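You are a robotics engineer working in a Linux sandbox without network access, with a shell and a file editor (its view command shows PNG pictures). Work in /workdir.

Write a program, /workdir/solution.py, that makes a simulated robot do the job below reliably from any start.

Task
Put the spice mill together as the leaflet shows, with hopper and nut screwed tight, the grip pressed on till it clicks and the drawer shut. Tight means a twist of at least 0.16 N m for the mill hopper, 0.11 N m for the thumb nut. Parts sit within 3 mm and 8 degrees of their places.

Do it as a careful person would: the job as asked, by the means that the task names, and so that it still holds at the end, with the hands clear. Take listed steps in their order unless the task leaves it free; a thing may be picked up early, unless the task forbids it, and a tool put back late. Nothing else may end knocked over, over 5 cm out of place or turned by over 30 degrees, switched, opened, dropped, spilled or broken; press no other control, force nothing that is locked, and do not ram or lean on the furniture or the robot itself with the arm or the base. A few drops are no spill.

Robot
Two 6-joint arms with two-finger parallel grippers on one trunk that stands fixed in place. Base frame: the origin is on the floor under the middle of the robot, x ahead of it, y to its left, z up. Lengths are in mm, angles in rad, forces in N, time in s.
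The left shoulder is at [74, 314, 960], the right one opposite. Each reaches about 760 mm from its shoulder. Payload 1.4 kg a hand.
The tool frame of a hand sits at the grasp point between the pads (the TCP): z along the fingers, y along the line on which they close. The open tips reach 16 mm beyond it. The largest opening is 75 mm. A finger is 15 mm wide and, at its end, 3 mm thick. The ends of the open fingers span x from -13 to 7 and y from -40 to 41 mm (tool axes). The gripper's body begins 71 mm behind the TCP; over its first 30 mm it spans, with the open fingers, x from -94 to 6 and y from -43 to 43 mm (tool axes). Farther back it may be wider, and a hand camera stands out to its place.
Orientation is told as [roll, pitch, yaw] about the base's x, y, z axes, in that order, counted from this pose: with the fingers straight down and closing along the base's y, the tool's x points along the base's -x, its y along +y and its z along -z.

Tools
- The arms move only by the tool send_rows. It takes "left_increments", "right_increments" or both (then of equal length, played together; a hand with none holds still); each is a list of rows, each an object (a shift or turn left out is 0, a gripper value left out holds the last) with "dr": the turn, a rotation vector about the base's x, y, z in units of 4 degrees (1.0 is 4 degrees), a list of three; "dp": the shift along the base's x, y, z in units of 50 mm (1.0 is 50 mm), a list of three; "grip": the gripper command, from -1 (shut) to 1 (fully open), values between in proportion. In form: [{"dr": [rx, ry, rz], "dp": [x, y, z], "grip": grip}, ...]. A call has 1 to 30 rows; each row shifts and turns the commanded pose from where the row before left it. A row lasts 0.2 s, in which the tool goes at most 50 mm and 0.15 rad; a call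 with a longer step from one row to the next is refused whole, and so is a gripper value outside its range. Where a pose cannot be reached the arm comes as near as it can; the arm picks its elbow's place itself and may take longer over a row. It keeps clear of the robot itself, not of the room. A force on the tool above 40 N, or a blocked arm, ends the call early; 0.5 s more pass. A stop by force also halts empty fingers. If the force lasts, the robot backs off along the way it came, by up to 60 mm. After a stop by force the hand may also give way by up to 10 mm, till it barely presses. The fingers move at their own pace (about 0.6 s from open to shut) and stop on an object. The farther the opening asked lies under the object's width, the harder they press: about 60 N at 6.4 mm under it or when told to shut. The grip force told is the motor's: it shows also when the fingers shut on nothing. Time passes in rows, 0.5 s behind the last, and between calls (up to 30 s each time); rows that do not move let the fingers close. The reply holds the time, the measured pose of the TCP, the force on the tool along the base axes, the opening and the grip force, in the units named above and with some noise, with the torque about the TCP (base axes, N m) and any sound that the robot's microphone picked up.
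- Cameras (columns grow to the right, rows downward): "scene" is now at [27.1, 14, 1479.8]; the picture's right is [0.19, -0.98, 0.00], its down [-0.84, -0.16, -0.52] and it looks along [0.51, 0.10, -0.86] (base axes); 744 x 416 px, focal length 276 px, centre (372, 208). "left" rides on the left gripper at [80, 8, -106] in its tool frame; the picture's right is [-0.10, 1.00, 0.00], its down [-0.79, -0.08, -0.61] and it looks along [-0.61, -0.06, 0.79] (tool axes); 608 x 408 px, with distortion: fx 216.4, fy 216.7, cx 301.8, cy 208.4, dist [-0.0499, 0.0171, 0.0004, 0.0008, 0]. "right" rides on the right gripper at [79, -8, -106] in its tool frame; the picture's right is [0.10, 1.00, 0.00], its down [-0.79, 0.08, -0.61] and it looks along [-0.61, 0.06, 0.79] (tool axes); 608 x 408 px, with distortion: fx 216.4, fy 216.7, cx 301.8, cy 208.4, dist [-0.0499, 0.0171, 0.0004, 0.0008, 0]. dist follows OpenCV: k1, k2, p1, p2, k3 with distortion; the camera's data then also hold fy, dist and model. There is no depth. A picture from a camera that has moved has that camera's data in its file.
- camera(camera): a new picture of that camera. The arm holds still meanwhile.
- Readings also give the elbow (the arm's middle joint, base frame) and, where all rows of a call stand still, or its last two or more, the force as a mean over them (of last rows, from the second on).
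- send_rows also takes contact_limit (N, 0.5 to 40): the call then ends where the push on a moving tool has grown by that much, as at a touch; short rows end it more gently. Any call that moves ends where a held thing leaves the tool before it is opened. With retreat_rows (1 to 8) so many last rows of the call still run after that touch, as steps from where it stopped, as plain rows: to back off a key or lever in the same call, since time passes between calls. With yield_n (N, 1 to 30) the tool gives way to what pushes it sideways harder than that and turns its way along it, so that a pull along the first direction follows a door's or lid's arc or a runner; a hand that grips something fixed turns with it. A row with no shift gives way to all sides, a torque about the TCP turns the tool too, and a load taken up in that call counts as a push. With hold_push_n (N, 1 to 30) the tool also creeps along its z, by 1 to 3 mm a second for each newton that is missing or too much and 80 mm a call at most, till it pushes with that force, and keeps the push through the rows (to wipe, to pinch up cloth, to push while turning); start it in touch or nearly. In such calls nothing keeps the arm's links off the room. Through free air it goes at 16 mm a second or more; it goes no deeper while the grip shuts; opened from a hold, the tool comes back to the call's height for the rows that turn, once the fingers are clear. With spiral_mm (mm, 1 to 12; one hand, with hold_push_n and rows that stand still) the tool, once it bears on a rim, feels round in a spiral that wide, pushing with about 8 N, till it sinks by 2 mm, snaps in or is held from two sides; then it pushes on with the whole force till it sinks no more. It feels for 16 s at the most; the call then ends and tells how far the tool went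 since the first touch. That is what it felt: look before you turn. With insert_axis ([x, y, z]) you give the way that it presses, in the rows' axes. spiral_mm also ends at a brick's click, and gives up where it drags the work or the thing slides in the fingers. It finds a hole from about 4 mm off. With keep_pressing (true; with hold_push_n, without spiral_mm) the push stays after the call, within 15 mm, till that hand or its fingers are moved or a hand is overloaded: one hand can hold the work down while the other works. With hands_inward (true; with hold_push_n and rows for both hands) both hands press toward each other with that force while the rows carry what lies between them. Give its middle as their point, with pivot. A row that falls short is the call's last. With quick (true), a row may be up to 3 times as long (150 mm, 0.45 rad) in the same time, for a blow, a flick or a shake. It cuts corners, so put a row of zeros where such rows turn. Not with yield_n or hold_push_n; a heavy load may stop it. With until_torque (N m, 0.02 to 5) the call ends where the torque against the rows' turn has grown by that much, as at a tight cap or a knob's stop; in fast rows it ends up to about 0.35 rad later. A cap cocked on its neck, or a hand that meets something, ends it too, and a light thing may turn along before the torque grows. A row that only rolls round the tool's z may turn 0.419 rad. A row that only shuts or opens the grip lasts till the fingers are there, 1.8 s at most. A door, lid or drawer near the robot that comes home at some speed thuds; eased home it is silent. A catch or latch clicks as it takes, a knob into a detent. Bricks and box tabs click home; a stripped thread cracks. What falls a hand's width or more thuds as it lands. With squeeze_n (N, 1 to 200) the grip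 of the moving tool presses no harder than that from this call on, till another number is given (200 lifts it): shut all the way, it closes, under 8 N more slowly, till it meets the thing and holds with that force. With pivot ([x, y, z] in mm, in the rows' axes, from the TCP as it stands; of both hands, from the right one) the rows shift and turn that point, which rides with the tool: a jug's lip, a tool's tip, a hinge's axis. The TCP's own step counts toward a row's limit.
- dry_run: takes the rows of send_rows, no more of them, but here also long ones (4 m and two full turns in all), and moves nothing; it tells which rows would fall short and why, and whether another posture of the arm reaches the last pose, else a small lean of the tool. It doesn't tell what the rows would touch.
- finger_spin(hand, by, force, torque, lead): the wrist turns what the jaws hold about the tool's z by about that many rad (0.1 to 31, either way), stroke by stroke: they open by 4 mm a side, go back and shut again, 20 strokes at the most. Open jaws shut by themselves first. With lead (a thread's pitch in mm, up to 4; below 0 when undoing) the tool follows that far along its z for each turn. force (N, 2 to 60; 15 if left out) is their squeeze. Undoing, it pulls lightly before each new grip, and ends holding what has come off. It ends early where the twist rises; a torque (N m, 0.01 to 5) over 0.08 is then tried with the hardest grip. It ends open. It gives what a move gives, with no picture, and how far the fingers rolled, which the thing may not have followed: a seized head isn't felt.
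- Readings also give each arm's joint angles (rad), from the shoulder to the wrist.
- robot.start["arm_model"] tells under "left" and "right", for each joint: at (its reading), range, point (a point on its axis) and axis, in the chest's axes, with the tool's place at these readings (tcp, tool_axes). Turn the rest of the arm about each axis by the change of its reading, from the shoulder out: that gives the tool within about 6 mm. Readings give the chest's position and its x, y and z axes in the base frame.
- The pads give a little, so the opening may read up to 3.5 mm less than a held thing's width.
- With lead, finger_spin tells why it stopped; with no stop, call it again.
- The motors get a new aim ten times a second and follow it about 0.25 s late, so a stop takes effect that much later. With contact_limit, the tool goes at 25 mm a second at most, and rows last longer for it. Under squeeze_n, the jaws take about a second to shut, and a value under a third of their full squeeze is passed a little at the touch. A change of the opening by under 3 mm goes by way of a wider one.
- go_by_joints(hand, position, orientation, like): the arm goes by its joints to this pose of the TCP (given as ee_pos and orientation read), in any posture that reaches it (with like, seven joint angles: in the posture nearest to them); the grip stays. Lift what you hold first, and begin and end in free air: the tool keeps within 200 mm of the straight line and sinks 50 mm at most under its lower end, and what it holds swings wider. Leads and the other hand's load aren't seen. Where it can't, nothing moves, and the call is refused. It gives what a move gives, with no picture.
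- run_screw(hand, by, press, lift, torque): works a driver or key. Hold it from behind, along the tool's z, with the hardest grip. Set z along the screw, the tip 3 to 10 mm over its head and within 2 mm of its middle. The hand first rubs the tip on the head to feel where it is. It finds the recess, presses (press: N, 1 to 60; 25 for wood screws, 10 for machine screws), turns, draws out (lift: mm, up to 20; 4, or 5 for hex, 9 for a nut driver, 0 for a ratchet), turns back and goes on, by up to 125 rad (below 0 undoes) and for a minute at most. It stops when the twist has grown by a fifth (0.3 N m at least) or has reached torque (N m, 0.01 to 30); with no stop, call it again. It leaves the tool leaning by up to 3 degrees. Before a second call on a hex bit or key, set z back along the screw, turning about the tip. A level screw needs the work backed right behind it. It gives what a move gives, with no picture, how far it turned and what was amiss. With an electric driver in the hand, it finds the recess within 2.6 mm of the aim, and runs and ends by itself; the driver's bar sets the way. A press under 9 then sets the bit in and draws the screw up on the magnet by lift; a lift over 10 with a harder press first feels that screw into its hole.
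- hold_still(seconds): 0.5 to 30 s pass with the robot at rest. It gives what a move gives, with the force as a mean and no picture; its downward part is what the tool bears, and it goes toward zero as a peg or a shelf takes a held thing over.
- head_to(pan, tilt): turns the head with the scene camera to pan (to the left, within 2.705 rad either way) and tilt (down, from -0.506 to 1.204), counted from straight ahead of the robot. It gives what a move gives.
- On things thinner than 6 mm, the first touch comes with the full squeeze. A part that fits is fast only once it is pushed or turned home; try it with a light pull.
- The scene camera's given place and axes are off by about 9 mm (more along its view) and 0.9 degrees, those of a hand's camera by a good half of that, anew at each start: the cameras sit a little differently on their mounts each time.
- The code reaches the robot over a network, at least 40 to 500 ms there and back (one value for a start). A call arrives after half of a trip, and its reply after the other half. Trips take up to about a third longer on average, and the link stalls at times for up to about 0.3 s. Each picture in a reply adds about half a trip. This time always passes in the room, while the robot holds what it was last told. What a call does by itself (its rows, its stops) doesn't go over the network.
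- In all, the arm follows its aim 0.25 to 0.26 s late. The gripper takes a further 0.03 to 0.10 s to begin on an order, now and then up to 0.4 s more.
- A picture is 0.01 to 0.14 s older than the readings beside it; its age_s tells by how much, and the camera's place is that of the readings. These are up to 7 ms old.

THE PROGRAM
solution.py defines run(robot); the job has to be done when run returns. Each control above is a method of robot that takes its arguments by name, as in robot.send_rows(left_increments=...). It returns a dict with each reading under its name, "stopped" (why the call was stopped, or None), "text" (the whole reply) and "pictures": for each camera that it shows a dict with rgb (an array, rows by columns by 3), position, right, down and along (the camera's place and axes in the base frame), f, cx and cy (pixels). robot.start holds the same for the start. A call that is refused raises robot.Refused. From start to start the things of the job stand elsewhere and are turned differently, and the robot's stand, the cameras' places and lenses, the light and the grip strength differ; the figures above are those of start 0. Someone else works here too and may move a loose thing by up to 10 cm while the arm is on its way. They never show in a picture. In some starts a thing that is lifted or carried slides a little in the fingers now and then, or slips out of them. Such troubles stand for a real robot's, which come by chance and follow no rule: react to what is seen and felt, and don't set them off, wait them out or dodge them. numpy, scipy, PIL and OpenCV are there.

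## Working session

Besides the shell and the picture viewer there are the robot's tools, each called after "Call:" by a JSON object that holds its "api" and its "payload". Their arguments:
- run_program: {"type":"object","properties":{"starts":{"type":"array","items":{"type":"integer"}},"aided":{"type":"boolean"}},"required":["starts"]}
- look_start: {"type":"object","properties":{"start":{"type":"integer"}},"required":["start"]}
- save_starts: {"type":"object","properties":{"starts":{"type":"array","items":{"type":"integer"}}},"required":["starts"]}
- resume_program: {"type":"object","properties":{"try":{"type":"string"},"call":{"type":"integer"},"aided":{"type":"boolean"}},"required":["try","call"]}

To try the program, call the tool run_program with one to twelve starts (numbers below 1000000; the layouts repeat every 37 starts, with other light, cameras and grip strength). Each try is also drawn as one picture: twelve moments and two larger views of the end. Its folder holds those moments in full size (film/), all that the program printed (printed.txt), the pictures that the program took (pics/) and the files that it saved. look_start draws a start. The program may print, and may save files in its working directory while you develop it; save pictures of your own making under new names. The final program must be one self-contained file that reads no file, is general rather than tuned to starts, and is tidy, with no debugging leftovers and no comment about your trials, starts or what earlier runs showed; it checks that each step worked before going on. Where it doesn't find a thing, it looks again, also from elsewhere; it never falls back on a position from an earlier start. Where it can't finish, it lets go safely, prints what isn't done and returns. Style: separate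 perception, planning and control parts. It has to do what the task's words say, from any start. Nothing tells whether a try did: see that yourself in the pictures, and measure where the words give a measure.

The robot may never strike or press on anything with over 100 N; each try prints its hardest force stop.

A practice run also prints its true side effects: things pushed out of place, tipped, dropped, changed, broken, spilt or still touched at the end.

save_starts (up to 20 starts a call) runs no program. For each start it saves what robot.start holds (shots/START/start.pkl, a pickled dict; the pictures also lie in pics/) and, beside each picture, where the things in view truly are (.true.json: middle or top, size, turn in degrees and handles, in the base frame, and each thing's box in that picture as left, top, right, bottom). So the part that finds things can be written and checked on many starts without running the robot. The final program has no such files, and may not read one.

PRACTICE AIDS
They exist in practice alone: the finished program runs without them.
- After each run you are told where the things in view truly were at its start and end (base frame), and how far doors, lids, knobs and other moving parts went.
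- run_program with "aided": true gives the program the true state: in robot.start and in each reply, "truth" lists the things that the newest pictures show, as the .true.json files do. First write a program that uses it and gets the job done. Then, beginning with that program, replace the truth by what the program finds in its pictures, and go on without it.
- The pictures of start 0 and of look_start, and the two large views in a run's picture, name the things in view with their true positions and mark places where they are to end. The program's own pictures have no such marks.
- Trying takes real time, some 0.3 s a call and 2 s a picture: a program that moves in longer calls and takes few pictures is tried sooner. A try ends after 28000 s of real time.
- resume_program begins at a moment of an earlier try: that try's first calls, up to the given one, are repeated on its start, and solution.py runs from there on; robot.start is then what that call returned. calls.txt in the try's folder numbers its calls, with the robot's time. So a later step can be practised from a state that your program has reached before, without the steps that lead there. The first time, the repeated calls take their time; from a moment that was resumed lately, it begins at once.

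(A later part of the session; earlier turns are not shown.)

```bash
cd /workdir; cat src/p6_job.py
```

```text
# ======================================================================================
# The job
# ======================================================================================

FOUND = 0.55
TIME_LIMIT = 3000.0
PARKED = {name: tool([220, 500 * side, 1010]) for name, side in SIDES.items()}
# Room above the table that the hands leave alone while things may be anywhere in it.
LOW_CLUTTER = Shape(box((-230, 260), (-520, 520), (0, 62), UNKNOWN))
HIGH_CLUTTER = Shape(box((-230, 260), (-520, 520), (0, 135), UNKNOWN))
SEARCH_PATTERN = [(0, 0), (0, 0), (-2.2, 0), (2.2, 0), (0, 2), (0, -2)] + [
    tuple(radius * level(angle)[:2]) for radius in (3.6, 5.5) for angle in (0, 3.1, 1, 4.2, 2.1, 5.2)]


class Mover:
    """Takes the arms from place to place among the things."""

    def __init__(self, body, world):
        self.body, self.world, self.whim = body, world, 0.0

    def space(self, arm, *without, clutter=None, parked=False, whim=0.0):
        other = self.body.other(arm)
        balls = other.kin.balls(other.kin.inverse(PARKED[other.name]), 75) if parked else other.balls()
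        extra = [(clutter, self.world.board)] if clutter else []
        return Space(arm.kin, self.world.board, self.world.things(*without) + extra, balls, whim)

    def spaces(self, *without):
        """Each arm's room while the other one is parked."""
        return {name: self.space(arm, *without, parked=True, whim=self.whim)
                for name, arm in self.body.arms.items()}

    def travel(self, arm, frame, clutter=None):
        goal = arm.kin.inverse(frame)
        if norm((goal - arm.q) * JOINT_LEVERS) < 25 and frame is PARKED[arm.name]:
            return
        if arm.kin.slack(goal) < 0:
            raise Setback(f"the {arm.name} arm can't reach its next pose")
        route = self.space(arm, clutter=clutter).route(arm.q, goal, arm.gap, arm.load())
        if route is None:
            raise Setback(f"no free way for the {arm.name} arm")
        for posture in route:
            arm.swing_to(posture)

    def reach(self, arm, frame, clutter):
        """Travels to a pose that can be done without; tells whether the arm got there."""
        try:
            self.travel(arm, frame, clutter)
        except Setback:
            return False
        return True

    def park(self, *arms):
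        for arm in arms or self.body.arms.values():
            self.travel(arm, PARKED[arm.name])

    def open(self, arm, gap):
        """Sets the opening of empty fingers, and first takes them away from what they might touch."""
        gaps = np.linspace(arm.gap, gap, 4) if abs(gap - arm.gap) > 1.5 else ()
        if any(min(self.space(arm).clearances(arm.q[None], between)) < 6 for between in gaps):
            self.park(arm)
        arm.open(gap)

    def rise(self, arm, height):
        """Goes straight up by this much, or as far as the arm reaches."""
        frames = shifted(arm.pose, np.linspace(0, height, int(height / 20) + 2)[1:, None] * Z)
        frames = frames[arm.kin.slack(arm.kin.inverse(frames)) > 0]
        if len(frames):
            arm.glide(*frames, pace=20)
            arm.learn_sag(0.9 if arm.part else 0.5)


class Observer:
    """Keeps the world up to date by looking."""

    def __init__(self, body, world, mover):
        self.body, self.world, self.mover = body, world, mover
        self.last_seen, self.missed_at = {}, {part: [] for part in PARTS}

    def survey(self):
        """Finds board and case, calibrates cameras and arms on them, and finds the parts."""
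        world = self.world
        self.mover.park()
        self.find_furniture()
        self.calibrate()
        world.loose[spindle] = Fit(world.board @ BLOCK_ON_BOARD @ pose(BLOCK_FLOOR * Z),
                                   floor=BOARD_TOP + BLOCK_FLOOR, play=0.02)
        views = []
        for name, arm in self.body.arms.items():
            for aside in (130, 310):
                views += self.look_at(apply(world.board, [10, SIDES[name] * aside, 0]), 270, 0, [arm])
            self.mover.travel(arm, PARKED[name], LOW_CLUTTER)
        views.append(self.body.look("scene"))
        for part in (drawer, hopper, cover, crank, collar, nut, grip, ring):
            self.find_in(views, part)

    def find_furniture(self):
        body, world = self.body, self.world
        for clear, head in itertools.product((0.74, 0.55), (None, (0.3, 0.9), (-0.3, 0.9), (0.1, 1.05))):
            if head:
                body.turn_head(*head)
            body.calibration = None
            view = body.look("scene")
            board = find_board(view)
            calibration = Calibration({name: arm.kin for name, arm in body.arms.items()},
                                      levelled(board.frame), levelled(board.frame))
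            calibration.add("scene", "board", Sighting(view, BOARD, board, (0.3, 0.0005)))
            calibration.solve(2)
            body.calibration, world.board = calibration, calibration.places["board"]
            case = self.find_case(body.place(view, "scene"))
            spy.log("board %.2f case %.2f" % (board.support, case.score))  #dev
            if board.support > clear and case.score > FOUND:
                calibration.first["case"] = levelled(case.frame)
                calibration.add("scene", "case", Sighting(view, CASE, case, (0.3, 0.0005)))
                calibration.solve(1)
                world.board, world.case = calibration.places["board"], calibration.places["case"]
                return
        raise Impasse("the board with the mill's case is not to be seen")

    def find_case(self, view):
        world = self.world
        ways = [(rotation, BOARD_TOP, 0.004, 1) for rotation in about(2, TURNS)]
        shape, members = world.mill()
        return locate([view], shape, lambda point: ways, (world.board, *TABLE),
                      world.things(*members, *world.mounted), 2)

    def calibrate(self):
        body, world, calibration = self.body, self.world, self.body.calibration
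        taken = []
        for name, arm in body.arms.items():
            space = self.mover.space(arm, clutter=HIGH_CLUTTER)
            frames = calibration_views(space, apply(world.case, CASE.middle), 5)
            views, gaps = [], []
            for index, (frame, gap) in enumerate(zip(frames, (75, 50, 25, 8, 75))):
                arm.open(gap)
                self.mover.reach(arm, frame, HIGH_CLUTTER)
                view = body.look(name)
                prior = spread(18, 0.06) if index < 3 else spread(8, 0.04)
                fit = track(view, CASE, calibration.places["case"], prior, [], 16)
                spy.log("cal %s %.2f" % (name, fit.score), 2)  #dev
                if fit.score > FOUND:
                    calibration.add(name, "case", Sighting(view, CASE, fit))
                    calibration.solve(1)
                views.append(view)
                gaps.append(round(arm.gap, 1))
            calibration.add(name, "fingers", find_fingers(views, gaps, arm.kin.given_mount))
            taken += [(name, view) for view in views]
            self.mover.travel(arm, PARKED[name], HIGH_CLUTTER)
        calibration.solve(2)
        for name, view in taken:
            view.frame = calibration.camera(name, view.given)
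            fit = refine([(view, BOARD, [(CASE, calibration.places["case"])])],
                         calibration.places["board"], spread(2, 0.004), (3, 2, 1.3, 0.9))
            calibration.add(name, "board", Sighting(view, BOARD, fit))
        misfits = calibration.solve(2)
        world.board, world.case = calibration.places["board"], calibration.places["case"]
        spy.calibrated(body, world, misfits)  #dev

    def mind_the_time(self):
        if self.body.readings["time"] > TIME_LIMIT:
            raise Impasse("it takes too long")

    def look_at(self, point, reach, bearing, arms=None):
        """A picture of a point by the hand that is best placed for it; none if neither can."""
        self.mind_the_time()
        arms = arms or list(self.body.arms.values())
        options = [(*lookout(self.mover.space(arm, clutter=LOW_CLUTTER, parked=True), point, reach, bearing), arm)
                   for arm in arms]
        _, frame, arm = min(options, key=lambda option: option[0] + norm(option[2].pose[:3, 3] - point) / 600)
        if frame is None:
            return []
        self.mover.park(self.body.other(arm))
        if arm.part is None:
            self.mover.open(arm, 75)
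        return [self.body.look(arm.name)] if self.mover.reach(arm, frame, LOW_CLUTTER) else []

    def find_in(self, views, part):
        """Looks for a part in pictures; places where a close look did not show it count for less."""
        world = self.world

        def ways(point):
            trust = 0.85 ** sum(norm((point - place)[:2]) < 45 for place in self.missed_at[part])
            return [(*way, odds * trust) for *way, odds in ways_to_lie(part, world.board, point)]

        fit = locate(views, part.shape, ways, (world.board, *TABLE), world.things(part))
        spy.found(world, part, fit, "find")  #dev
        if fit.score > part.clear:
            world.loose[part] = replace(fit, odds=max(fit.odds, 0.9))
        return fit.score > part.clear

    def search(self, part):
        """Looks for a part around where it was last, and then all over the table from several sides."""
        world, near = self.world, self.last_seen.get(part)
        if near is not None and norm((near - world.case[:3, 3])[:2]) < 130 and self.find_on_mill(part):
            return
        spots = [(apply(world.board, [x, y, 0]), bearing) for bearing in (0.6, -0.6)
                 for x, y in ((0, 280), (0, -280), (-90, 0), (130, 180), (130, -180))]
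        if near is not None:
            spots.sort(key=lambda spot: norm(spot[0] - near))
            spots[:0] = [(np.r_[near[:2], BOARD_TOP], bearing) for bearing in (0, 0.7)]
        views = []
        for count, (point, bearing) in enumerate(spots):
            views = views[-1:] + self.look_at(point, 230, bearing)
            if self.find_in(views, part) or (count == 5 and self.find_on_case(part)):
                return

    def lose(self, part):
        self.last_seen[part] = self.world.loose.pop(part).frame[:3, 3]

    def look_on_mill(self, part):
        """A fresh look for a part on its way into the mill; the fit is in the case's frame."""
        world = self.world
        for view in self.look_at(apply(world.case @ world.seat(part), part.shape.middle), 210, 0):
            return self.sight_mounted(view, self.sight_mill(view), part)
        return Fit(world.seat(part))

    def find_on_mill(self, part):
        """Looks whether a lost part has stayed on its way into the mill, or dropped into place."""
        world, fit = self.world, self.look_on_mill(part)
        off = (fit.frame - world.seat(part))[:3, 3]
        spy.log("on mill? %s %.2f %s" % (part.name, fit.score, off.round(1)))  #dev
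        turned = world.screwed.pop(part, 0.0)
        if fit.score < part.clear - 0.13:
            return False
        if part is drawer:
            world.mounted[part] = shifted(drawer.seat, off[1] * Y)
        elif norm(off) < 2.5 and not part.thread and part is not grip:
            world.mounted[part] = world.seat(part)
        else:
            world.loose[part] = Fit(world.case @ fit.frame, play=0.05)
            if part.thread and (turned > 2 * np.pi or norm(off) < part.thread.length + 3.5):
                world.screwed[part] = turned
        return True

    def find_on_case(self, part):
        """Looks whether a lost part has fallen onto the top of the case."""
        world = self.world
        top = shifted(world.case, CASE_TOP.high[2] * Z)
        ways = [(rotation, top[2, 3], play, odds)
                for rotation, _, play, odds in ways_to_lie(part, world.board, world.board[:3, 3])]
        views = [view for bearing in (0.7, -0.7) for view in self.look_at(top[:3, 3], 230, bearing)]
        fit = locate(views, part.shape, lambda point: ways, (top, CASE_TOP.low[:2], CASE_TOP.high[:2]),
                     world.things(part))
        spy.found(world, part, fit, "on case?")  #dev
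        if fit.score > part.clear + 0.05:
            world.loose[part] = fit
        return part in world.loose

    def check_table(self):
        """Makes sure with the head camera that the things are where they were last seen, and
        searches for those that are not."""
        world = self.world
        self.mind_the_time()
        self.mover.park()
        view = self.body.look("scene")
        self.follow_board(view)
        shape, members = world.mill()
        mill = track(view, shape, world.case, spread((3, 3, 1), (0.005, 0.005, 0.03)), world.things(*members), 2)
        moved = step_between(world.case, mill.frame, world.case[:3, 3])
        spy.log("mill in scene %.2f %s %.1f" % (mill.score, moved[:3].round(1), np.degrees(moved[5])), 2)  #dev
        if mill.score < FOUND or norm(moved[:2]) > 5 or abs(moved[5]) > 0.035:
            self.refind_case(view)
        for part, fit in list(world.loose.items()):
            others = world.things(part)
            if part is spindle or fit.floor is None or visibility(view, part.shape, fit.frame, others) < 0.8:
                continue
            spy.log("  still %s %.2f" % (part.name, overlap(view, part.shape, fit.frame, others, 3)), 3)  #dev
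            if overlap(view, part.shape, fit.frame, others, 3) < 0.15:
                spy.log("GONE " + part.name)  #dev
                self.lose(part)
        for part in PARTS:
            if not world.knows(part):
                self.search(part)

    def follow_board(self, view):
        """If the board has slid, so has all that stands on it."""
        world = self.world
        fit = refine([(view, BOARD, world.things())], world.board, spread((10, 10, 0.01), (1e-4, 1e-4, 0.02)),
                     (5, 4, 3, 2, 1.3, 0.9))
        moved = step_between(world.board, fit.frame, world.board[:3, 3])
        spy.log("board in scene %.2f %s %.1f" % (fit.support, moved[:3].round(1), np.degrees(moved[5])), 2)  #dev
        if fit.support > 0.4 and norm(moved[:2]) + 200 * abs(moved[5]) > 4:
            spy.log("BOARD MOVED")  #dev
            motion = levelled(fit.frame) @ inv(world.board)
            world.board, world.case = motion @ world.board, motion @ world.case
            for loose in world.loose.values():
                if loose.floor != TABLE_TOP:
                    loose.frame = motion @ loose.frame

    def refind_case(self, scene):
        world = self.world
        shape, members = world.mill()
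        fit = self.find_case(scene)
        spy.log("REFIND CASE %.2f" % fit.score)  #dev
        if fit.score > FOUND:
            world.case = levelled(fit.frame)
        for bearing in (0, 0.6):
            for view in self.look_at(apply(world.case, CASE.middle), 260, bearing):
                fit = track(view, shape, world.case, spread((5, 5, 1), (0.004, 0.004, 0.04)), world.things(*members))
                if fit.score > FOUND:
< truncated lines 302-639 >
...     return self.mover.rise(arm, HOVER)
            arm.glide(shifted(arm.pose, -8 * case[:3, 1]), way[0], shifted(way[0], 20 * Z), pace=6)
        raise Setback("the drawer doesn't go into its opening")

    def shut_drawer(self):
        """Pushes the drawer in by its knob until it stops where it is shut."""
        world, observer = self.world, self.observer
        for _ in range(4):
            out = drawer.seat[1, 3] - world.mounted[drawer][1, 3]
            name, grasp, left = plan_shutting(self.mover.spaces(drawer), world.case, out)
            if name is None:
                raise Impasse("the drawer's knob is out of reach")
            arm = self.body.arms[name]
            self.mover.park(self.body.other(arm))
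            self.mover.open(arm, max(grasp.gap, 55))
            self.mover.travel(arm, shifted(world.case @ world.mounted[drawer] @ grasp.frame, HOVER * Z))
            view = self.body.look(name)
            case = observer.sight_mill(view)
            fit = observer.sight_mounted(view, case, drawer)
            spy.log("knob %s gap %.0f p%.0f left %.0f: seen %.2f %s, thought out %.1f" % (name, grasp.gap, np.degrees(grasp.pitch), left, fit.score, fit.frame[:3, 3].round(1), out))  #dev
            point = np.array(grasp.hold.point)
            at = apply(fit.frame if fit.score > 0.4 else world.mounted[drawer], point) - point
            out = self.push_drawer(arm, case, at, grasp, left)
            shut = not left and out < 3.5
            world.mounted[drawer] = drawer.seat if shut else shifted(drawer.seat, -max(out, 2) * Y)
            self.mover.rise(arm, HOVER)
            if shut:
                return
        raise Setback("the drawer doesn't shut")

    def push_drawer(self, arm, case, at, grasp, left):
        """Pushes the drawer from this place until it is `left` short of shut; gives how far out it stays."""
        if grasp.gap:
            self.pinch(arm, drawer, case @ pose(at), grasp)
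        else:
            self.come_down(arm, case @ pose(at - 5 * Y) @ grasp.frame, 0)
        held = arm.grasp if arm.part else grasp.frame
        depths = np.linspace(at[1] + 3, drawer.seat[1, 3] + (-left if left else 12), 5)
        heights = drawer.seat[2, 3] + np.array([1, 2, 2, 2, 2 if left else 5])
        arm.glide(*(case @ pose(np.c_[0 * depths, depths, heights]) @ held), pace=6)
        out = drawer.seat[1, 3] - (inv(case) @ arm.pose @ inv(held))[1, 3]
        spy.log("pushed: out %.1f F %s" % (out, arm.reading("ft_force")))  #dev
        if arm.part:
            arm.release()
        else:
            arm.glide(shifted(arm.pose, -8 * case[:3, 1]))
        return out

    def hover(self, arm, end):
        """Takes the held part to just above where it goes onto the mill."""
        spy.fault(self, arm, end)  #dev
        self.carry(arm, shifted(end, (arm.part.entry + 30) * Z))
        arm.settle(shifted(end, (arm.part.entry + 14) * Z) @ arm.grasp, 4)

    @staticmethod
    def probes(arm):
        """Small shifts to try in turn where a part meets an edge."""
        ahead = level(heading(-arm.pose[:3, 0]))
        return np.array(SEARCH_PATTERN) @ [ahead, np.cross(Z, ahead)]

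    def put_on(self, arm, end):
        """Takes the held part over the mill and lets it down, feeling about where it meets an
        edge.  Gives the pose in which it has come to rest.  The nut sinks so little that it takes
        a picture to tell."""
        part = arm.part
        self.hover(arm, end)
        _, seat = self.line_up(arm, part.entry + 14)
        landing, top = part.thread.length if part.thread else 0, part.entry + 4
        for count, shift in enumerate(self.probes(arm)):
            self.descend(arm, shifted(seat, shift), top, landing)
            spy.log("  lower %s: %.1f F %s" % (SEARCH_PATTERN[count], self.height(arm, seat), arm.reading("ft_force")))  #dev
            if part is crank and 3 < self.height(arm, seat) < 18:
                self.find_square(arm, shifted(seat, shift))
            if part is nut or (self.height(arm, seat) > landing + 2.8 and count % 4 < 2):
                _, seat = self.sight_seat(arm)
                spy.log("  seen at %s" % (arm.held_pose - seat)[:3, 3].round(1))  #dev
            if self.height(arm, seat) < landing + part.leeway:
                return shifted(seat, self.height(arm, seat) * Z)
            top = min(self.height(arm, seat) + 4, part.entry + 4)
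            arm.glide(shifted(arm.pose, 6 * Z))
        raise Setback(f"the {part.name} doesn't go down to its seat")

    def press_on(self, arm, end):
        """Feels for the crank's pin with the grip, lightly as the crank turns away at a push, and
        presses harder and harder until it clicks.  Gives the pose in which the grip is fast."""
        self.hover(arm, end)
        for shift in self.probes(arm):
            _, seat = self.line_up(arm, grip.entry + 12)
            seated = shifted(seat, shift) @ arm.grasp
            arm.settle(shifted(seated, (grip.entry + 4) * Z))
            arm.glide(shifted(seated, 9 * Z), pace=5)
            spy.log("  touch %s: %.1f F %s" % (shift.round(1), self.height(arm, seat), arm.reading("ft_force")))  #dev
            if self.height(arm, seat) < 14.5:
                arm.glide(shifted(seated, -5 * Z), pace=5)
                spy.log("  down: %.1f F %s" % (self.height(arm, seat), arm.reading("ft_force")))  #dev
            for force in (6, 10, 14):
                if -3.5 < self.height(arm, seat) < 14.5 and not self.body.clicked:
                    arm.press(force)
                    spy.log("  press %d: %.1f F %s" % (force, self.height(arm, seat), arm.reading("ft_force")))  #dev
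            arm.relax()
            if self.body.clicked or (abs(self.height(arm, seat)) < 4 and not self.comes_off(arm)):
                return shifted(seat, min(self.height(arm, seat), 2) * Z)
            arm.glide(shifted(arm.pose, (grip.entry + 12 - self.height(arm, seat)) * Z), pace=8)
        raise Setback("the grip doesn't click onto its pin")

    @staticmethod
    def height(arm, seat):
        return (arm.held_pose - seat)[2, 3]

    def descend(self, arm, seat, top, bottom):
        """Lets the held part straight down between two heights, or until something holds it up."""
        arm.settle(shifted(seat, top * Z) @ arm.grasp)
        for height in np.linspace(top, bottom, int((top - bottom) / 25) + 2)[1:]:
            arm.glide(shifted(seat, (height - 6 * (height == bottom)) * Z) @ arm.grasp, pace=6)
            if self.height(arm, seat) > height + 4:
                break

    def find_square(self, arm, seat):
        """Turns the crank to and fro on the spindle's square until it drops, and back again."""
        seated, axis, angle = seat @ arm.grasp, seat[:3, 3], 0.0
        low, high = self.mover.space(arm).free_turn(shifted(seated, 8 * Z), axis, arm.gap)
        for end in (min(high, 0.9), max(low, -0.9), min(high, 1.7), max(low, -1.7), 0.0):
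            dropped = self.height(arm, seat) < 8
            end = 0.0 if dropped else end
            angles = np.linspace(angle, end, int(abs(end - angle) / (0.14 if dropped else 0.06)) + 2)
            arm.glide(*revolved(shifted(seated, (-2 if dropped else 5) * Z), angles, axis))
            spy.log("  square %.2f: %.1f" % (end, self.height(arm, seat)))  #dev
            angle = end
            if end == 0:
                break
        arm.glide(shifted(seated, -6 * Z))

    def fasten(self, arm, rest):
        """Makes the held part fast where it rests on the mill and lets go of it.  What hasn't been felt
        to be tight or heard to click is checked by sight."""
        world, part = self.world, arm.part
        if part.thread:
            self.screw(arm, rest)
        world.mounted[part] = world.seat(part)
        if part is grip:
            self.swing_crank(arm)
        arm.release()
        view = None if part.thread or part is grip else self.body.look(arm.name)
        self.mover.rise(arm, max(35, BOARD_TOP + 205 - arm.pose[2, 3]) if spindle in world.mounted else 40)
        if view:
            self.verify(view, part)

    def screw(self, arm, rest):
        """Screws the held part tight.  For the nut the other hand steadies the crank, and afterwards
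        takes it back by as much as it has given way."""
        world, part, start = self.world, arm.part, rest @ arm.grasp
        world.screwed.setdefault(part, 0.0)
        helper = self.steady_crank(arm) if part is nut else None
        steadied = helper and helper.pose
        low, high = self.mover.space(arm).free_turn(start, rest[:3, 3], min(75, arm.width + 13))
        spy.log("strokes %.2f %.2f" % (low, high))  #dev
        if high - low < 0.4:
            raise Setback(f"there is no room to turn the {part.name}")
        tight = Screwing(arm, start, rest[:3, 3], max(low, -2.0), min(high, 2.0), world.screwed).run()
        if not tight:
            if part is hopper and self.comes_off(arm):
                del world.screwed[part]
            raise Setback(f"the {part.name} doesn't get tight")
        if helper:
            arm.release()
            helper.glide(steadied, pace=6)
            helper.open(36)
            helper.glide(helper.pose @ pose(-HOVER * Z))

    @staticmethod
    def comes_off(arm):
        """Whether a light pull lifts the held part.  Not for the nut: the spindle would come along."""
        before = arm.pose[2, 3]
        arm.glide(shifted(arm.pose, 14 * Z))
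        arm.relax()
        return arm.pose[2, 3] > before + 6

    def steady_crank(self, arm):
        """Puts the other hand's fingers on both sides of the crank's end."""
        world, helper = self.world, self.body.other(arm)
        spaces = {arm.name: self.mover.space(arm), helper.name: self.mover.space(helper)}
        _, _, frame, _ = plan_steadying(spaces, world.case @ world.mounted[crank], arm.name)
        if frame is None:
            raise Setback("the crank can't be steadied")
        on_crank = inv(world.case @ world.mounted[crank]) @ frame
        helper.open(44)
        self.mover.travel(helper, frame @ pose(-HOVER * Z))
        case = self.observer.look_at_crank(helper)
        frame = case @ world.mounted[crank] @ on_crank
        helper.open(36)
        helper.settle(frame @ pose(-22 * Z), 2.5)
        helper.settle(frame, 1.8)
        helper.open(23)
        return helper

    def swing_crank(self, arm):
        """Takes the crank round by its grip toward the direction that the leaflet shows."""
        world = self.world
        for _ in range(3):
            start, axis = arm.pose, self.observer.look_at_crank(arm)[:3, 3]
            angle = np.clip(crank_way(world), *self.mover.space(arm, crank, grip).free_turn(start, axis, 44))
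            if abs(angle) < 0.02:
                break
            arm.glide(*revolved(start, np.linspace(0, angle, int(abs(angle) / 0.1) + 2)[1:], axis))
            world.crank_turn += wrap(heading(arm.held_pose[:3, 3] - axis)
                                     - heading((start @ inv(arm.grasp))[:3, 3] - axis))
            world.mounted.update({part: world.seat(part) for part in (crank, grip)})
            spy.log("swung to %.1f" % np.degrees(world.crank_turn))  #dev

    def point_crank(self):
        """Takes new holds on the grip for as long as the crank points elsewhere than on the leaflet."""
        world, mover = self.world, self.mover
        for _ in range(4):
            name, grasp = plan_swing(mover.spaces(crank, grip), world) if abs(world.crank_turn) > 0.1 else (None, None)
            if name is None:
                return
            spy.log("SWING %s p%.0f from %.0f" % (name, np.degrees(grasp.pitch), np.degrees(world.crank_turn)))  #dev
            arm = self.body.arms[name]
            mover.park(self.body.other(arm))
            mover.open(arm, 50)
            mover.travel(arm, shifted(world.case @ world.seat(grip) @ grasp.frame, HOVER * Z))
            planned, case = world.crank_turn, self.observer.look_at_crank(arm)
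            if abs(wrap(world.crank_turn - planned)) < 0.2:
                self.pinch(arm, grip, case @ world.seat(grip), grasp)
                self.swing_crank(arm)
                arm.release()
                mover.rise(arm, HOVER)

    def verify(self, view, part):
        """Checks in a picture that a part sits on its seat; if not, it counts as loose or lost."""
        world, observer = self.world, self.observer
        case = observer.sight_mill(view)
        fit = observer.sight_mounted(view, case, part)
        spy.verified(world, part, fit, (fit.frame - world.seat(part))[:3, 3], angle_between(fit.frame[:3, 2], Z))  #dev
        if observer.sight_crank(view, case) if part is crank else self.is_seated(part, fit):
            return
        fit = observer.look_on_mill(part)
        spy.verified(world, part, fit, (fit.frame - world.seat(part))[:3, 3], angle_between(fit.frame[:3, 2], Z))  #dev
        if not self.is_seated(part, fit):
            del world.mounted[part]
            if fit.score > part.clear - 0.13:
                world.loose[part] = Fit(world.case @ fit.frame, play=0.05)
            raise Setback(f"the {part.name} is not on its seat")

    def is_seated(self, part, fit):
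        """A faint sighting shows that a part is there, but only a clear one how high it sits."""
        too_high = (fit.frame - self.world.seat(part))[2, 3] > 3.7
        return fit.score > part.clear - 0.22 and not (too_high and fit.score > FOUND)

    def inspect(self):
        """A last look at the drawer, which is shut again if it has crept out."""
        world, observer = self.world, self.observer
        front = apply(world.case @ drawer.seat, KNOB[0].point)
        arm = min(self.body.arms.values(), key=lambda arm: abs(unit(front - arm.kin.base) @ world.case[:3, 1] - 0.3))
        for view in observer.look_at(front, 220, 0, [arm]):
            fit = observer.sight_mounted(view, observer.sight_mill(view), drawer)
            out = (drawer.seat - fit.frame)[1, 3]
            spy.log("INSPECT drawer %.2f out %.1f" % (fit.score, out))  #dev
            if fit.score > 0.4 and out > 4:
                world.mounted[drawer] = shifted(drawer.seat, -out * Y)
                self.shut_drawer()

    def stand_clear(self):
        """Empties the hands and takes them away from the things."""
        try:
            self.free_hands()
        except (Setback, Impasse):
            pass
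        for arm in self.body.arms.values():
            try:
                self.mover.park(arm)
            except Setback:
                self.mover.rise(arm, 60)


def run(robot):
    assembler = Assembler(robot)
    try:
        assembler.assemble()
        print("The spice mill is put together.")
    except (Impasse, Setback, robot.Refused) as reason:
        missing = ", ".join(part.name for part in PARTS if part not in assembler.done)
        print(f"Not finished: {reason}. Not done: {missing or 'shutting the drawer'}.")
    assembler.stand_clear()
    spy.end(assembler)  #dev
```

```bash
cd /workdir; sed -n 298,645p src/p6_job.py
```

```text
        for bearing in (0, 0.6):
            for view in self.look_at(apply(world.case, CASE.middle), 260, bearing):
                fit = track(view, shape, world.case, spread((5, 5, 1), (0.004, 0.004, 0.04)), world.things(*members))
                if fit.score > FOUND:
                    world.case = levelled(fit.frame)
                    return
        raise Impasse("the mill's case is not to be found")

    def sight_lying(self, arm, part):
        """A close look at a loose part; tells whether it still lies as it was thought to."""
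        world, view = self.world, self.body.look(arm.name)
        known, others = world.loose[part], world.things(part)
        if part in world.screwed:
            known.frame = self.sight_mill(view) @ world.on_thread(part)
            return True
        fit = rest_on_floor(view, part.shape, known, others)
        spy.found(world, part, fit, "close")  #dev
        if fit.floor is not None and (part is not spindle or fit.score < part.clear):
            middle = apply(inv(world.board) @ known.frame, part.shape.middle)[:2]
            reach = 12 if fit.score > part.clear else 50
            rival = locate([view], part.shape, lambda point: ways_to_lie(part, world.board, point),
                           (world.board, middle - reach, middle + reach), others, 2)
            if rival.score > 1.06 * fit.score:
                fit = rival
                spy.found(world, part, fit, "RIVAL")  #dev
        if fit.score < part.clear - 0.05:
            self.missed_at[part].append(apply(known.frame, part.shape.middle))
            self.lose(part)
            return False
        fit = sharpened(view, part.shape, fit, others)
        world.loose[part] = right_way_up(view, part, fit, others)
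        if world.loose[part] is not fit: spy.log("FLIPPED")  #dev
        return True

    def sight_held(self, arm, view):
        """Finds how the part sits in the fingers, which it may have slid in."""
        part, expected, others = arm.part, arm.held_pose, self.world.things()
        closing = arm.pose[:3, 1]
        ahead = unit(np.cross(closing, Z))
        axes = np.array([ahead, closing, np.cross(ahead, closing)]).T
        lever = apply(expected, part.shape.middle) - apply(arm.pose, 8 * Z)
        fit = rated(refine([(view, part.shape, others)], expected,
                           spread((2.5, 0.5, 3), (0.012, 0.03, 0.012), axes, lever)), view, part.shape, others)
        slid = track(view, part.shape, expected, spread((3, 0.5, 6), (0.02, 0.2, 0.03), axes, lever), others)
        spy.held(self.world, arm, expected, fit, slid)  #dev
        fit = slid if slid.score > 1.05 * fit.score else fit
        if fit.score > 0.35:
            arm.grasp = inv(right_way_up(view, part, fit, others).frame) @ arm.pose

    def sight_mill(self, view):
        """The case's pose as the arm that took this picture has it from there."""
        world = self.world
        shape, members = world.mill()
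        others = world.things(*members) + [(arm.part.shape, arm.held_pose)
                                           for arm in self.body.arms.values() if arm.part]
        fit = refine([(view, shape, others)], world.case, spread(2.0, (0.003, 0.003, 0.015)),
                     (4, 3, 2, 1.3, 0.9, 0.8))
        spy.mill(world, None, fit)  #dev
        if fit.support < 0.5 and visibility(view, CASE, world.case, others) < 0.15:
            return world.case
        if fit.support < 0.5:
            wide = track(view, shape, world.case, spread((8, 8, 2), (0.003, 0.003, 0.08)), others, 5)
            spy.mill(world, None, wide)  #dev
            if wide.support > fit.support + 0.1:
                fit, world.case = wide, levelled(wide.frame)
        if fit.support < 0.35:
            raise Setback("the mill is not where it was")
        return fit.frame

    def sight_mounted(self, view, case, part):
        """Finds a part anywhere on its way into its seat; the fit is in the case's frame."""
        others, way = self.world.things(part, case=case), -Y if part is drawer else Z
        seats = case @ shifted(self.world.seat(part) @ self.world.droop(part),
                               np.arange(0, part.entry + 1, 6)[:, None] * way)
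        seats = sorted(seats[1:], key=lambda seat: -overlap(view, part.shape, seat, others, 2))[:2] + [seats[0]]
        prior = spread(1.5 + 2 * abs(way), 0.04, case[:3, :3])
        fit = max((rated(refine([(view, part.shape, others)], seat, prior, (4, 3, 2, 1.3, 0.9, 0.8)),
                         view, part.shape, others) for seat in seats), key=lambda fit: fit.score)
        fit.frame = inv(case) @ fit.frame
        return fit

    def sight_crank(self, view, case):
        """Finds which way the mounted crank points; tells whether it is seen on its seat."""
        world = self.world
        seats = case @ spun(np.radians(np.arange(-60, 61, 3))) @ world.seat(crank) @ world.droop(crank)
        fit = best_of(view, CRANK, seats, lambda seat: spread(0.7, (0.01, 0.025, 0.03), seat[:3, :3],
                                                              seat[:3, :3] @ CRANK.middle),
                      world.things(crank, grip, case=case))
        spy.crank(world, case, fit)  #dev
        if fit.support > 0.5:
            world.mounted[crank] = inv(case) @ fit.frame
            world.crank_turn = heading(world.mounted[crank][:3, 0])
        return fit.support > 0.5

    def look_at_crank(self, arm):
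        """Finds the crank's direction with this hand's camera; gives the case's pose as seen."""
        view = self.body.look(arm.name)
        case = self.sight_mill(view)
        self.sight_crank(view, case)
        if grip in self.world.mounted:
            self.world.mounted[grip] = self.world.seat(grip)
        return case


class Assembler:
    """Does the steps of the leaflet one by one, and checks each."""

    def __init__(self, robot):
        self.body, self.world = Body(robot), World()
        self.mover = Mover(self.body, self.world)
        self.observer = Observer(self.body, self.world, self.mover)
        self.done = []
        spy.job = self  #dev

    def assemble(self):
        for arm in self.body.arms.values():
            arm.open(75)
        self.persist(self.observer.survey)
        for part in PARTS:
            self.body.clicked = False
            self.persist(self.install, part)
            self.done.append(part)
        self.persist(self.point_crank)
        self.persist(self.inspect)

    def persist(self, step, *parts):
        """Repeats a step until it has worked, and sorts things out after each setback."""
        for setbacks in range(8):
            self.mover.whim = 1.5 * (setbacks > 1)
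            try:
                if setbacks:
                    self.free_hands()
                return step(*parts)
            except Setback as setback:
                print(f"Trying again: {setback}.")
                spy.setback(setback)  #dev
        raise Impasse("too many setbacks")

    def free_hands(self):
        """Puts down what the hands hold, or lets go of it where it is fast, and lifts them off."""
        world = self.world
        for part in world.screwed.keys() - world.mounted.keys():
            world.loose.pop(part, None)
            self.observer.last_seen[part] = world.case[:3, 3]
        if self.body.clicked and nut in self.done:
            world.mounted[grip] = world.seat(grip)
        for arm in sorted(self.body.arms.values(), key=lambda arm: arm.part is None):
            if arm.part in world.screwed or arm.part in world.mounted:
                arm.release()
            if arm.part:
                self.mover.rise(arm, self.lift_for(arm.part, arm.held_pose))
                self.put_away(arm)
            elif arm.pose[2, 3] < BOARD_TOP + 215:
                arm.open(min(75, arm.gap + 16))
                self.mover.rise(arm, 60)

    def install(self, part):
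        """Brings a part to its seat, by as many moves as that takes."""
        world = self.world
        for _ in range(10):
            if part in world.mounted:
                return self.shut_drawer() if part is drawer else None
            self.observer.check_table()
            if part in world.mounted:
                continue
            if part not in world.loose:
                raise Setback(f"the {part.name} is not to be found")
            move = self.plan(part)
            spy.move(move)  #dev
            arm = self.body.arms[move.arm]
            if not self.take(arm, move):
                continue
            if move.part in world.screwed:
                self.fasten(arm, arm.held_pose)
                continue
            self.mover.rise(arm, self.lift_for(move.part, move.start))
            if not move.mounts:
                self.put_down(arm, move.end)
            elif part is drawer:
                self.insert_drawer(arm, move.end)
            elif part is grip:
                self.fasten(arm, self.press_on(arm, move.end))
            else:
                self.fasten(arm, self.put_on(arm, move.end))
        raise Setback(f"the {part.name} doesn't get to the mill")

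    def lift_for(self, part, frame):
        """How far a part has to rise to come free of whatever guides it."""
        local = inv(self.world.case) @ frame
        seat = self.world.seat(part)
        if norm((local - seat)[:2, 3]) < 25 and part is not drawer:
            return max(HOVER, seat[2, 3] + part.entry + 15 - local[2, 3])
        return HOVER

    def plan(self, part):
        """The next move toward mounting a part, which may be to set another one aside."""
        world, mover = self.world, self.mover
        in_lane = [other for other, fit in world.loose.items() if part is drawer
                   and other not in (drawer, spindle) and world.in_lane(other.shape, fit.frame)]
        spaces = goals = mover.spaces(part)
        if part is crank:
            world.crank_turn = plan_crank_turn(spaces, world)
        if part is nut:
            _, name, _, beside = plan_steadying(spaces, world.case @ world.mounted[crank])
            goals = {name: beside} if name else spaces
        here = world.loose[part].frame
        neighbours = sorted((other for other in world.loose if other not in (part, spindle)),
                            key=lambda other: norm(world.loose[other].frame[:3, 3] - here[:3, 3]))
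        around = [(Shape(box((-110, 110), (-110, 110), (-60, 60), UNKNOWN)), pose(here[:3, 3]))]
        for moved in in_lane + [part] + neighbours[:2]:
            for spare in (9.0, 4.5):
                lift = self.lift_for(moved, world.loose[moved].frame)
                move = (plan_move(spaces, world, part, lift, goals, spare=spare) if moved is part else
                        plan_move(mover.spaces(moved), world, moved, lift, avoid=around, spare=spare))
                if move:
                    return move
        raise Impasse(f"no way to bring the {part.name} to the mill")

    def take(self, arm, move):
        """Takes hold as planned; False if the part turns out to lie so that a new plan is due."""
        world, part, grasp = self.world, move.part, move.grasp
        self.mover.park(self.body.other(arm))
        self.mover.open(arm, max(grasp.gap, 50))
        self.mover.travel(arm, shifted(move.start @ grasp.frame, HOVER * Z))
        if not self.observer.sight_lying(arm, part):
            return False
        found = world.loose[part].frame
        found = aligned(move.start, found) if part.is_round else found
        change = step_between(move.start, found, apply(found, part.shape.middle))
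        floor, free = self.mover.space(arm, part).clearances(arm.kin.inverse(found @ grasp.frame)[None], grasp.gap)
        if norm(change[:3]) > 12 or norm(change[3:]) > 0.3 or not (floor[0] > -3 and free[0] > 0):
            return False
        self.pinch(arm, part, found, grasp, max(0, -floor[0]))
        self.observer.lose(part)
        return True

    @staticmethod
    def come_down(arm, target, gap):
        """Lowers the empty hand onto a pose; gives by how much it misses that."""
        arm.open(gap)
        arm.settle(shifted(target, 20 * Z), 2.0)
        arm.glide(target, pace=7)
        if 1.8 < norm((arm.pose - target)[:3, 3]) < 8:
            arm.learn_sag()
            arm.glide(target)
        miss = (arm.pose - target)[:3, 3]
        if norm(miss) > 4.5:
            raise Setback("the fingers met something on their way down")
        return miss

    def pinch(self, arm, part, frame, grasp, higher=0.0):
        """Comes down on a part from above and shuts the fingers on it."""
        target = shifted(frame @ grasp.frame, higher * Z)
        miss = self.come_down(arm, target, grasp.gap)
        in_tool = target[:3, :3].T @ (miss + higher * Z)
        arm.close_on(part, grasp.frame @ pose(in_tool * [1, 0, 1]), grasp.hold.width)
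        spy.picked(self.world, arm, miss)  #dev

    def carry(self, arm, frame):
        """Takes the held part to a pose in free air."""
        part = arm.part
        try:
            self.mover.travel(arm, frame @ arm.grasp)
        finally:
            self.observer.last_seen[part] = arm.pose[:3, 3]

    def put_down(self, arm, rest):
        world, part = self.world, arm.part
        self.carry(arm, shifted(rest, 35 * Z))
        self.observer.sight_held(arm, self.body.look(arm.name))
        target = (aligned(arm.held_pose, rest) if part.is_round else rest) @ arm.grasp
        if arm.kin.slack(arm.kin.inverse(target)) < 0:
            target = shifted(arm.pose, (BOARD_TOP - apply(arm.held_pose, part.shape.corners)[:, 2].min()) * Z)
        arm.settle(shifted(target, 10 * Z), 2.5)
        arm.glide(shifted(target, -3 * Z), pace=5)
        upright = rest[2, 2] > 0.99
        world.loose[part] = Fit(target @ inv(arm.grasp), floor=BOARD_TOP, play=0.004 if upright else 0.1)
        arm.release()
        self.mover.rise(arm, HOVER)
        if not upright:
            self.observer.sight_lying(arm, part)

    def put_away(self, arm):
        """Lays the held part on the nearest free spot that the arm can reach with it."""
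        part = arm.part
        rests = np.concatenate([rest_poses(self.world, part, [roll])
                                for roll in (0,) * (part is not spindle) + part.rolls])
        rests = variants(part, rests).reshape(-1, 4, 4)
        grasp = Grasp(part.holds[0], 0, min(75, arm.width + 14), arm.grasp)
        costs = pick_costs(self.mover.space(arm), [grasp], rests, (0, HOVER), 0.75)[0]
        costs += norm(rests[:, :3, 3] - arm.pose[:3, 3], axis=1) / 200 + 3 * (1 - rests[:, 2, 2])
        if not np.isfinite(costs).any():
            raise Impasse(f"no place to put the {part.name} down")
        self.put_down(arm, rests[costs.argmin()])

    def sight_seat(self, arm):
        """Looks at the held part and the mill.  Gives the case's pose as seen, and the pose that
        the part is to go to: its seat, or for the drawer the start of its way in."""
        world, part, view = self.world, arm.part, self.body.look(arm.name)
        self.observer.sight_held(arm, view)
        case = self.observer.sight_mill(view)
        goal = case @ world.seat(part)
        if arm.held_pose[2, 2] < 0.5:
            raise Setback(f"the {part.name} is the wrong way up")
        if part is drawer:
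            goal = drawer_way(case, drawer_side(world.case, arm.kin))[0]
        if part is grip:
            self.observer.sight_crank(view, case)
            goal[:3, 3] = apply(case @ world.mounted[crank], (grip.seat - crank.seat)[:3, 3])
        return case, aligned(arm.held_pose, goal) if part.is_round else goal

    def line_up(self, arm, height):
        """Holds the part this high over its goal, and looks until a picture shows it there."""
        for _ in range(3):
            case, goal = self.sight_seat(arm)
            change = step_between(arm.held_pose, shifted(goal, height * Z), arm.pose[:3, 3])
            if norm(change[:2]) < 6 and abs(change[2]) < 8 and norm(change[3:]) < 0.07:
                break
            arm.settle(shifted(goal, height * Z) @ arm.grasp, 2.5)
        return case, goal

    def insert_drawer(self, arm, start):
        """Slides the drawer into its opening as far as the fingers that hold it allow."""
        world = self.world
        self.carry(arm, shifted(start, HOVER * Z))
        arm.settle(shifted(start, 20 * Z) @ arm.grasp, 3)
        for _ in range(3):
            case, _ = self.line_up(arm, 20)
            way = drawer_way(case, drawer_side(world.case, arm.kin)) @ arm.grasp
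            free = np.isfinite(self.mover.space(arm).costs(way, 75))
            way = way[:7 + int(free[7]) + int(free[7:].all())]
            arm.settle(shifted(way[0], 3 * Z))
            for stretch in (way[:7], way[6:]):
                arm.glide(*stretch[:-1], shifted(stretch[-1], 2 * case[:3, 1]), pace=3.5)
                out = drawer.seat[1, 3] - (inv(case) @ arm.held_pose)[1, 3]
                if out > DRAWER.high[1] - 15 or len(way) == 7:
                    break
            spy.log("drawer out %.1f way %d F %s" % (out, len(way), arm.reading("ft_force")))  #dev
            if out < DRAWER.high[1] - 15:
                world.mounted[drawer] = shifted(drawer.seat, -out * Y)
                arm.release()
                return self.mover.rise(arm, HOVER)
            arm.glide(shifted(arm.pose, -8 * case[:3, 1]), way[0], shifted(way[0], 20 * Z), pace=6)
        raise Setback("the drawer doesn't go into its opening")

    def shut_drawer(self):
        """Pushes the drawer in by its knob until it stops where it is shut."""
        world, observer = self.world, self.observer
```

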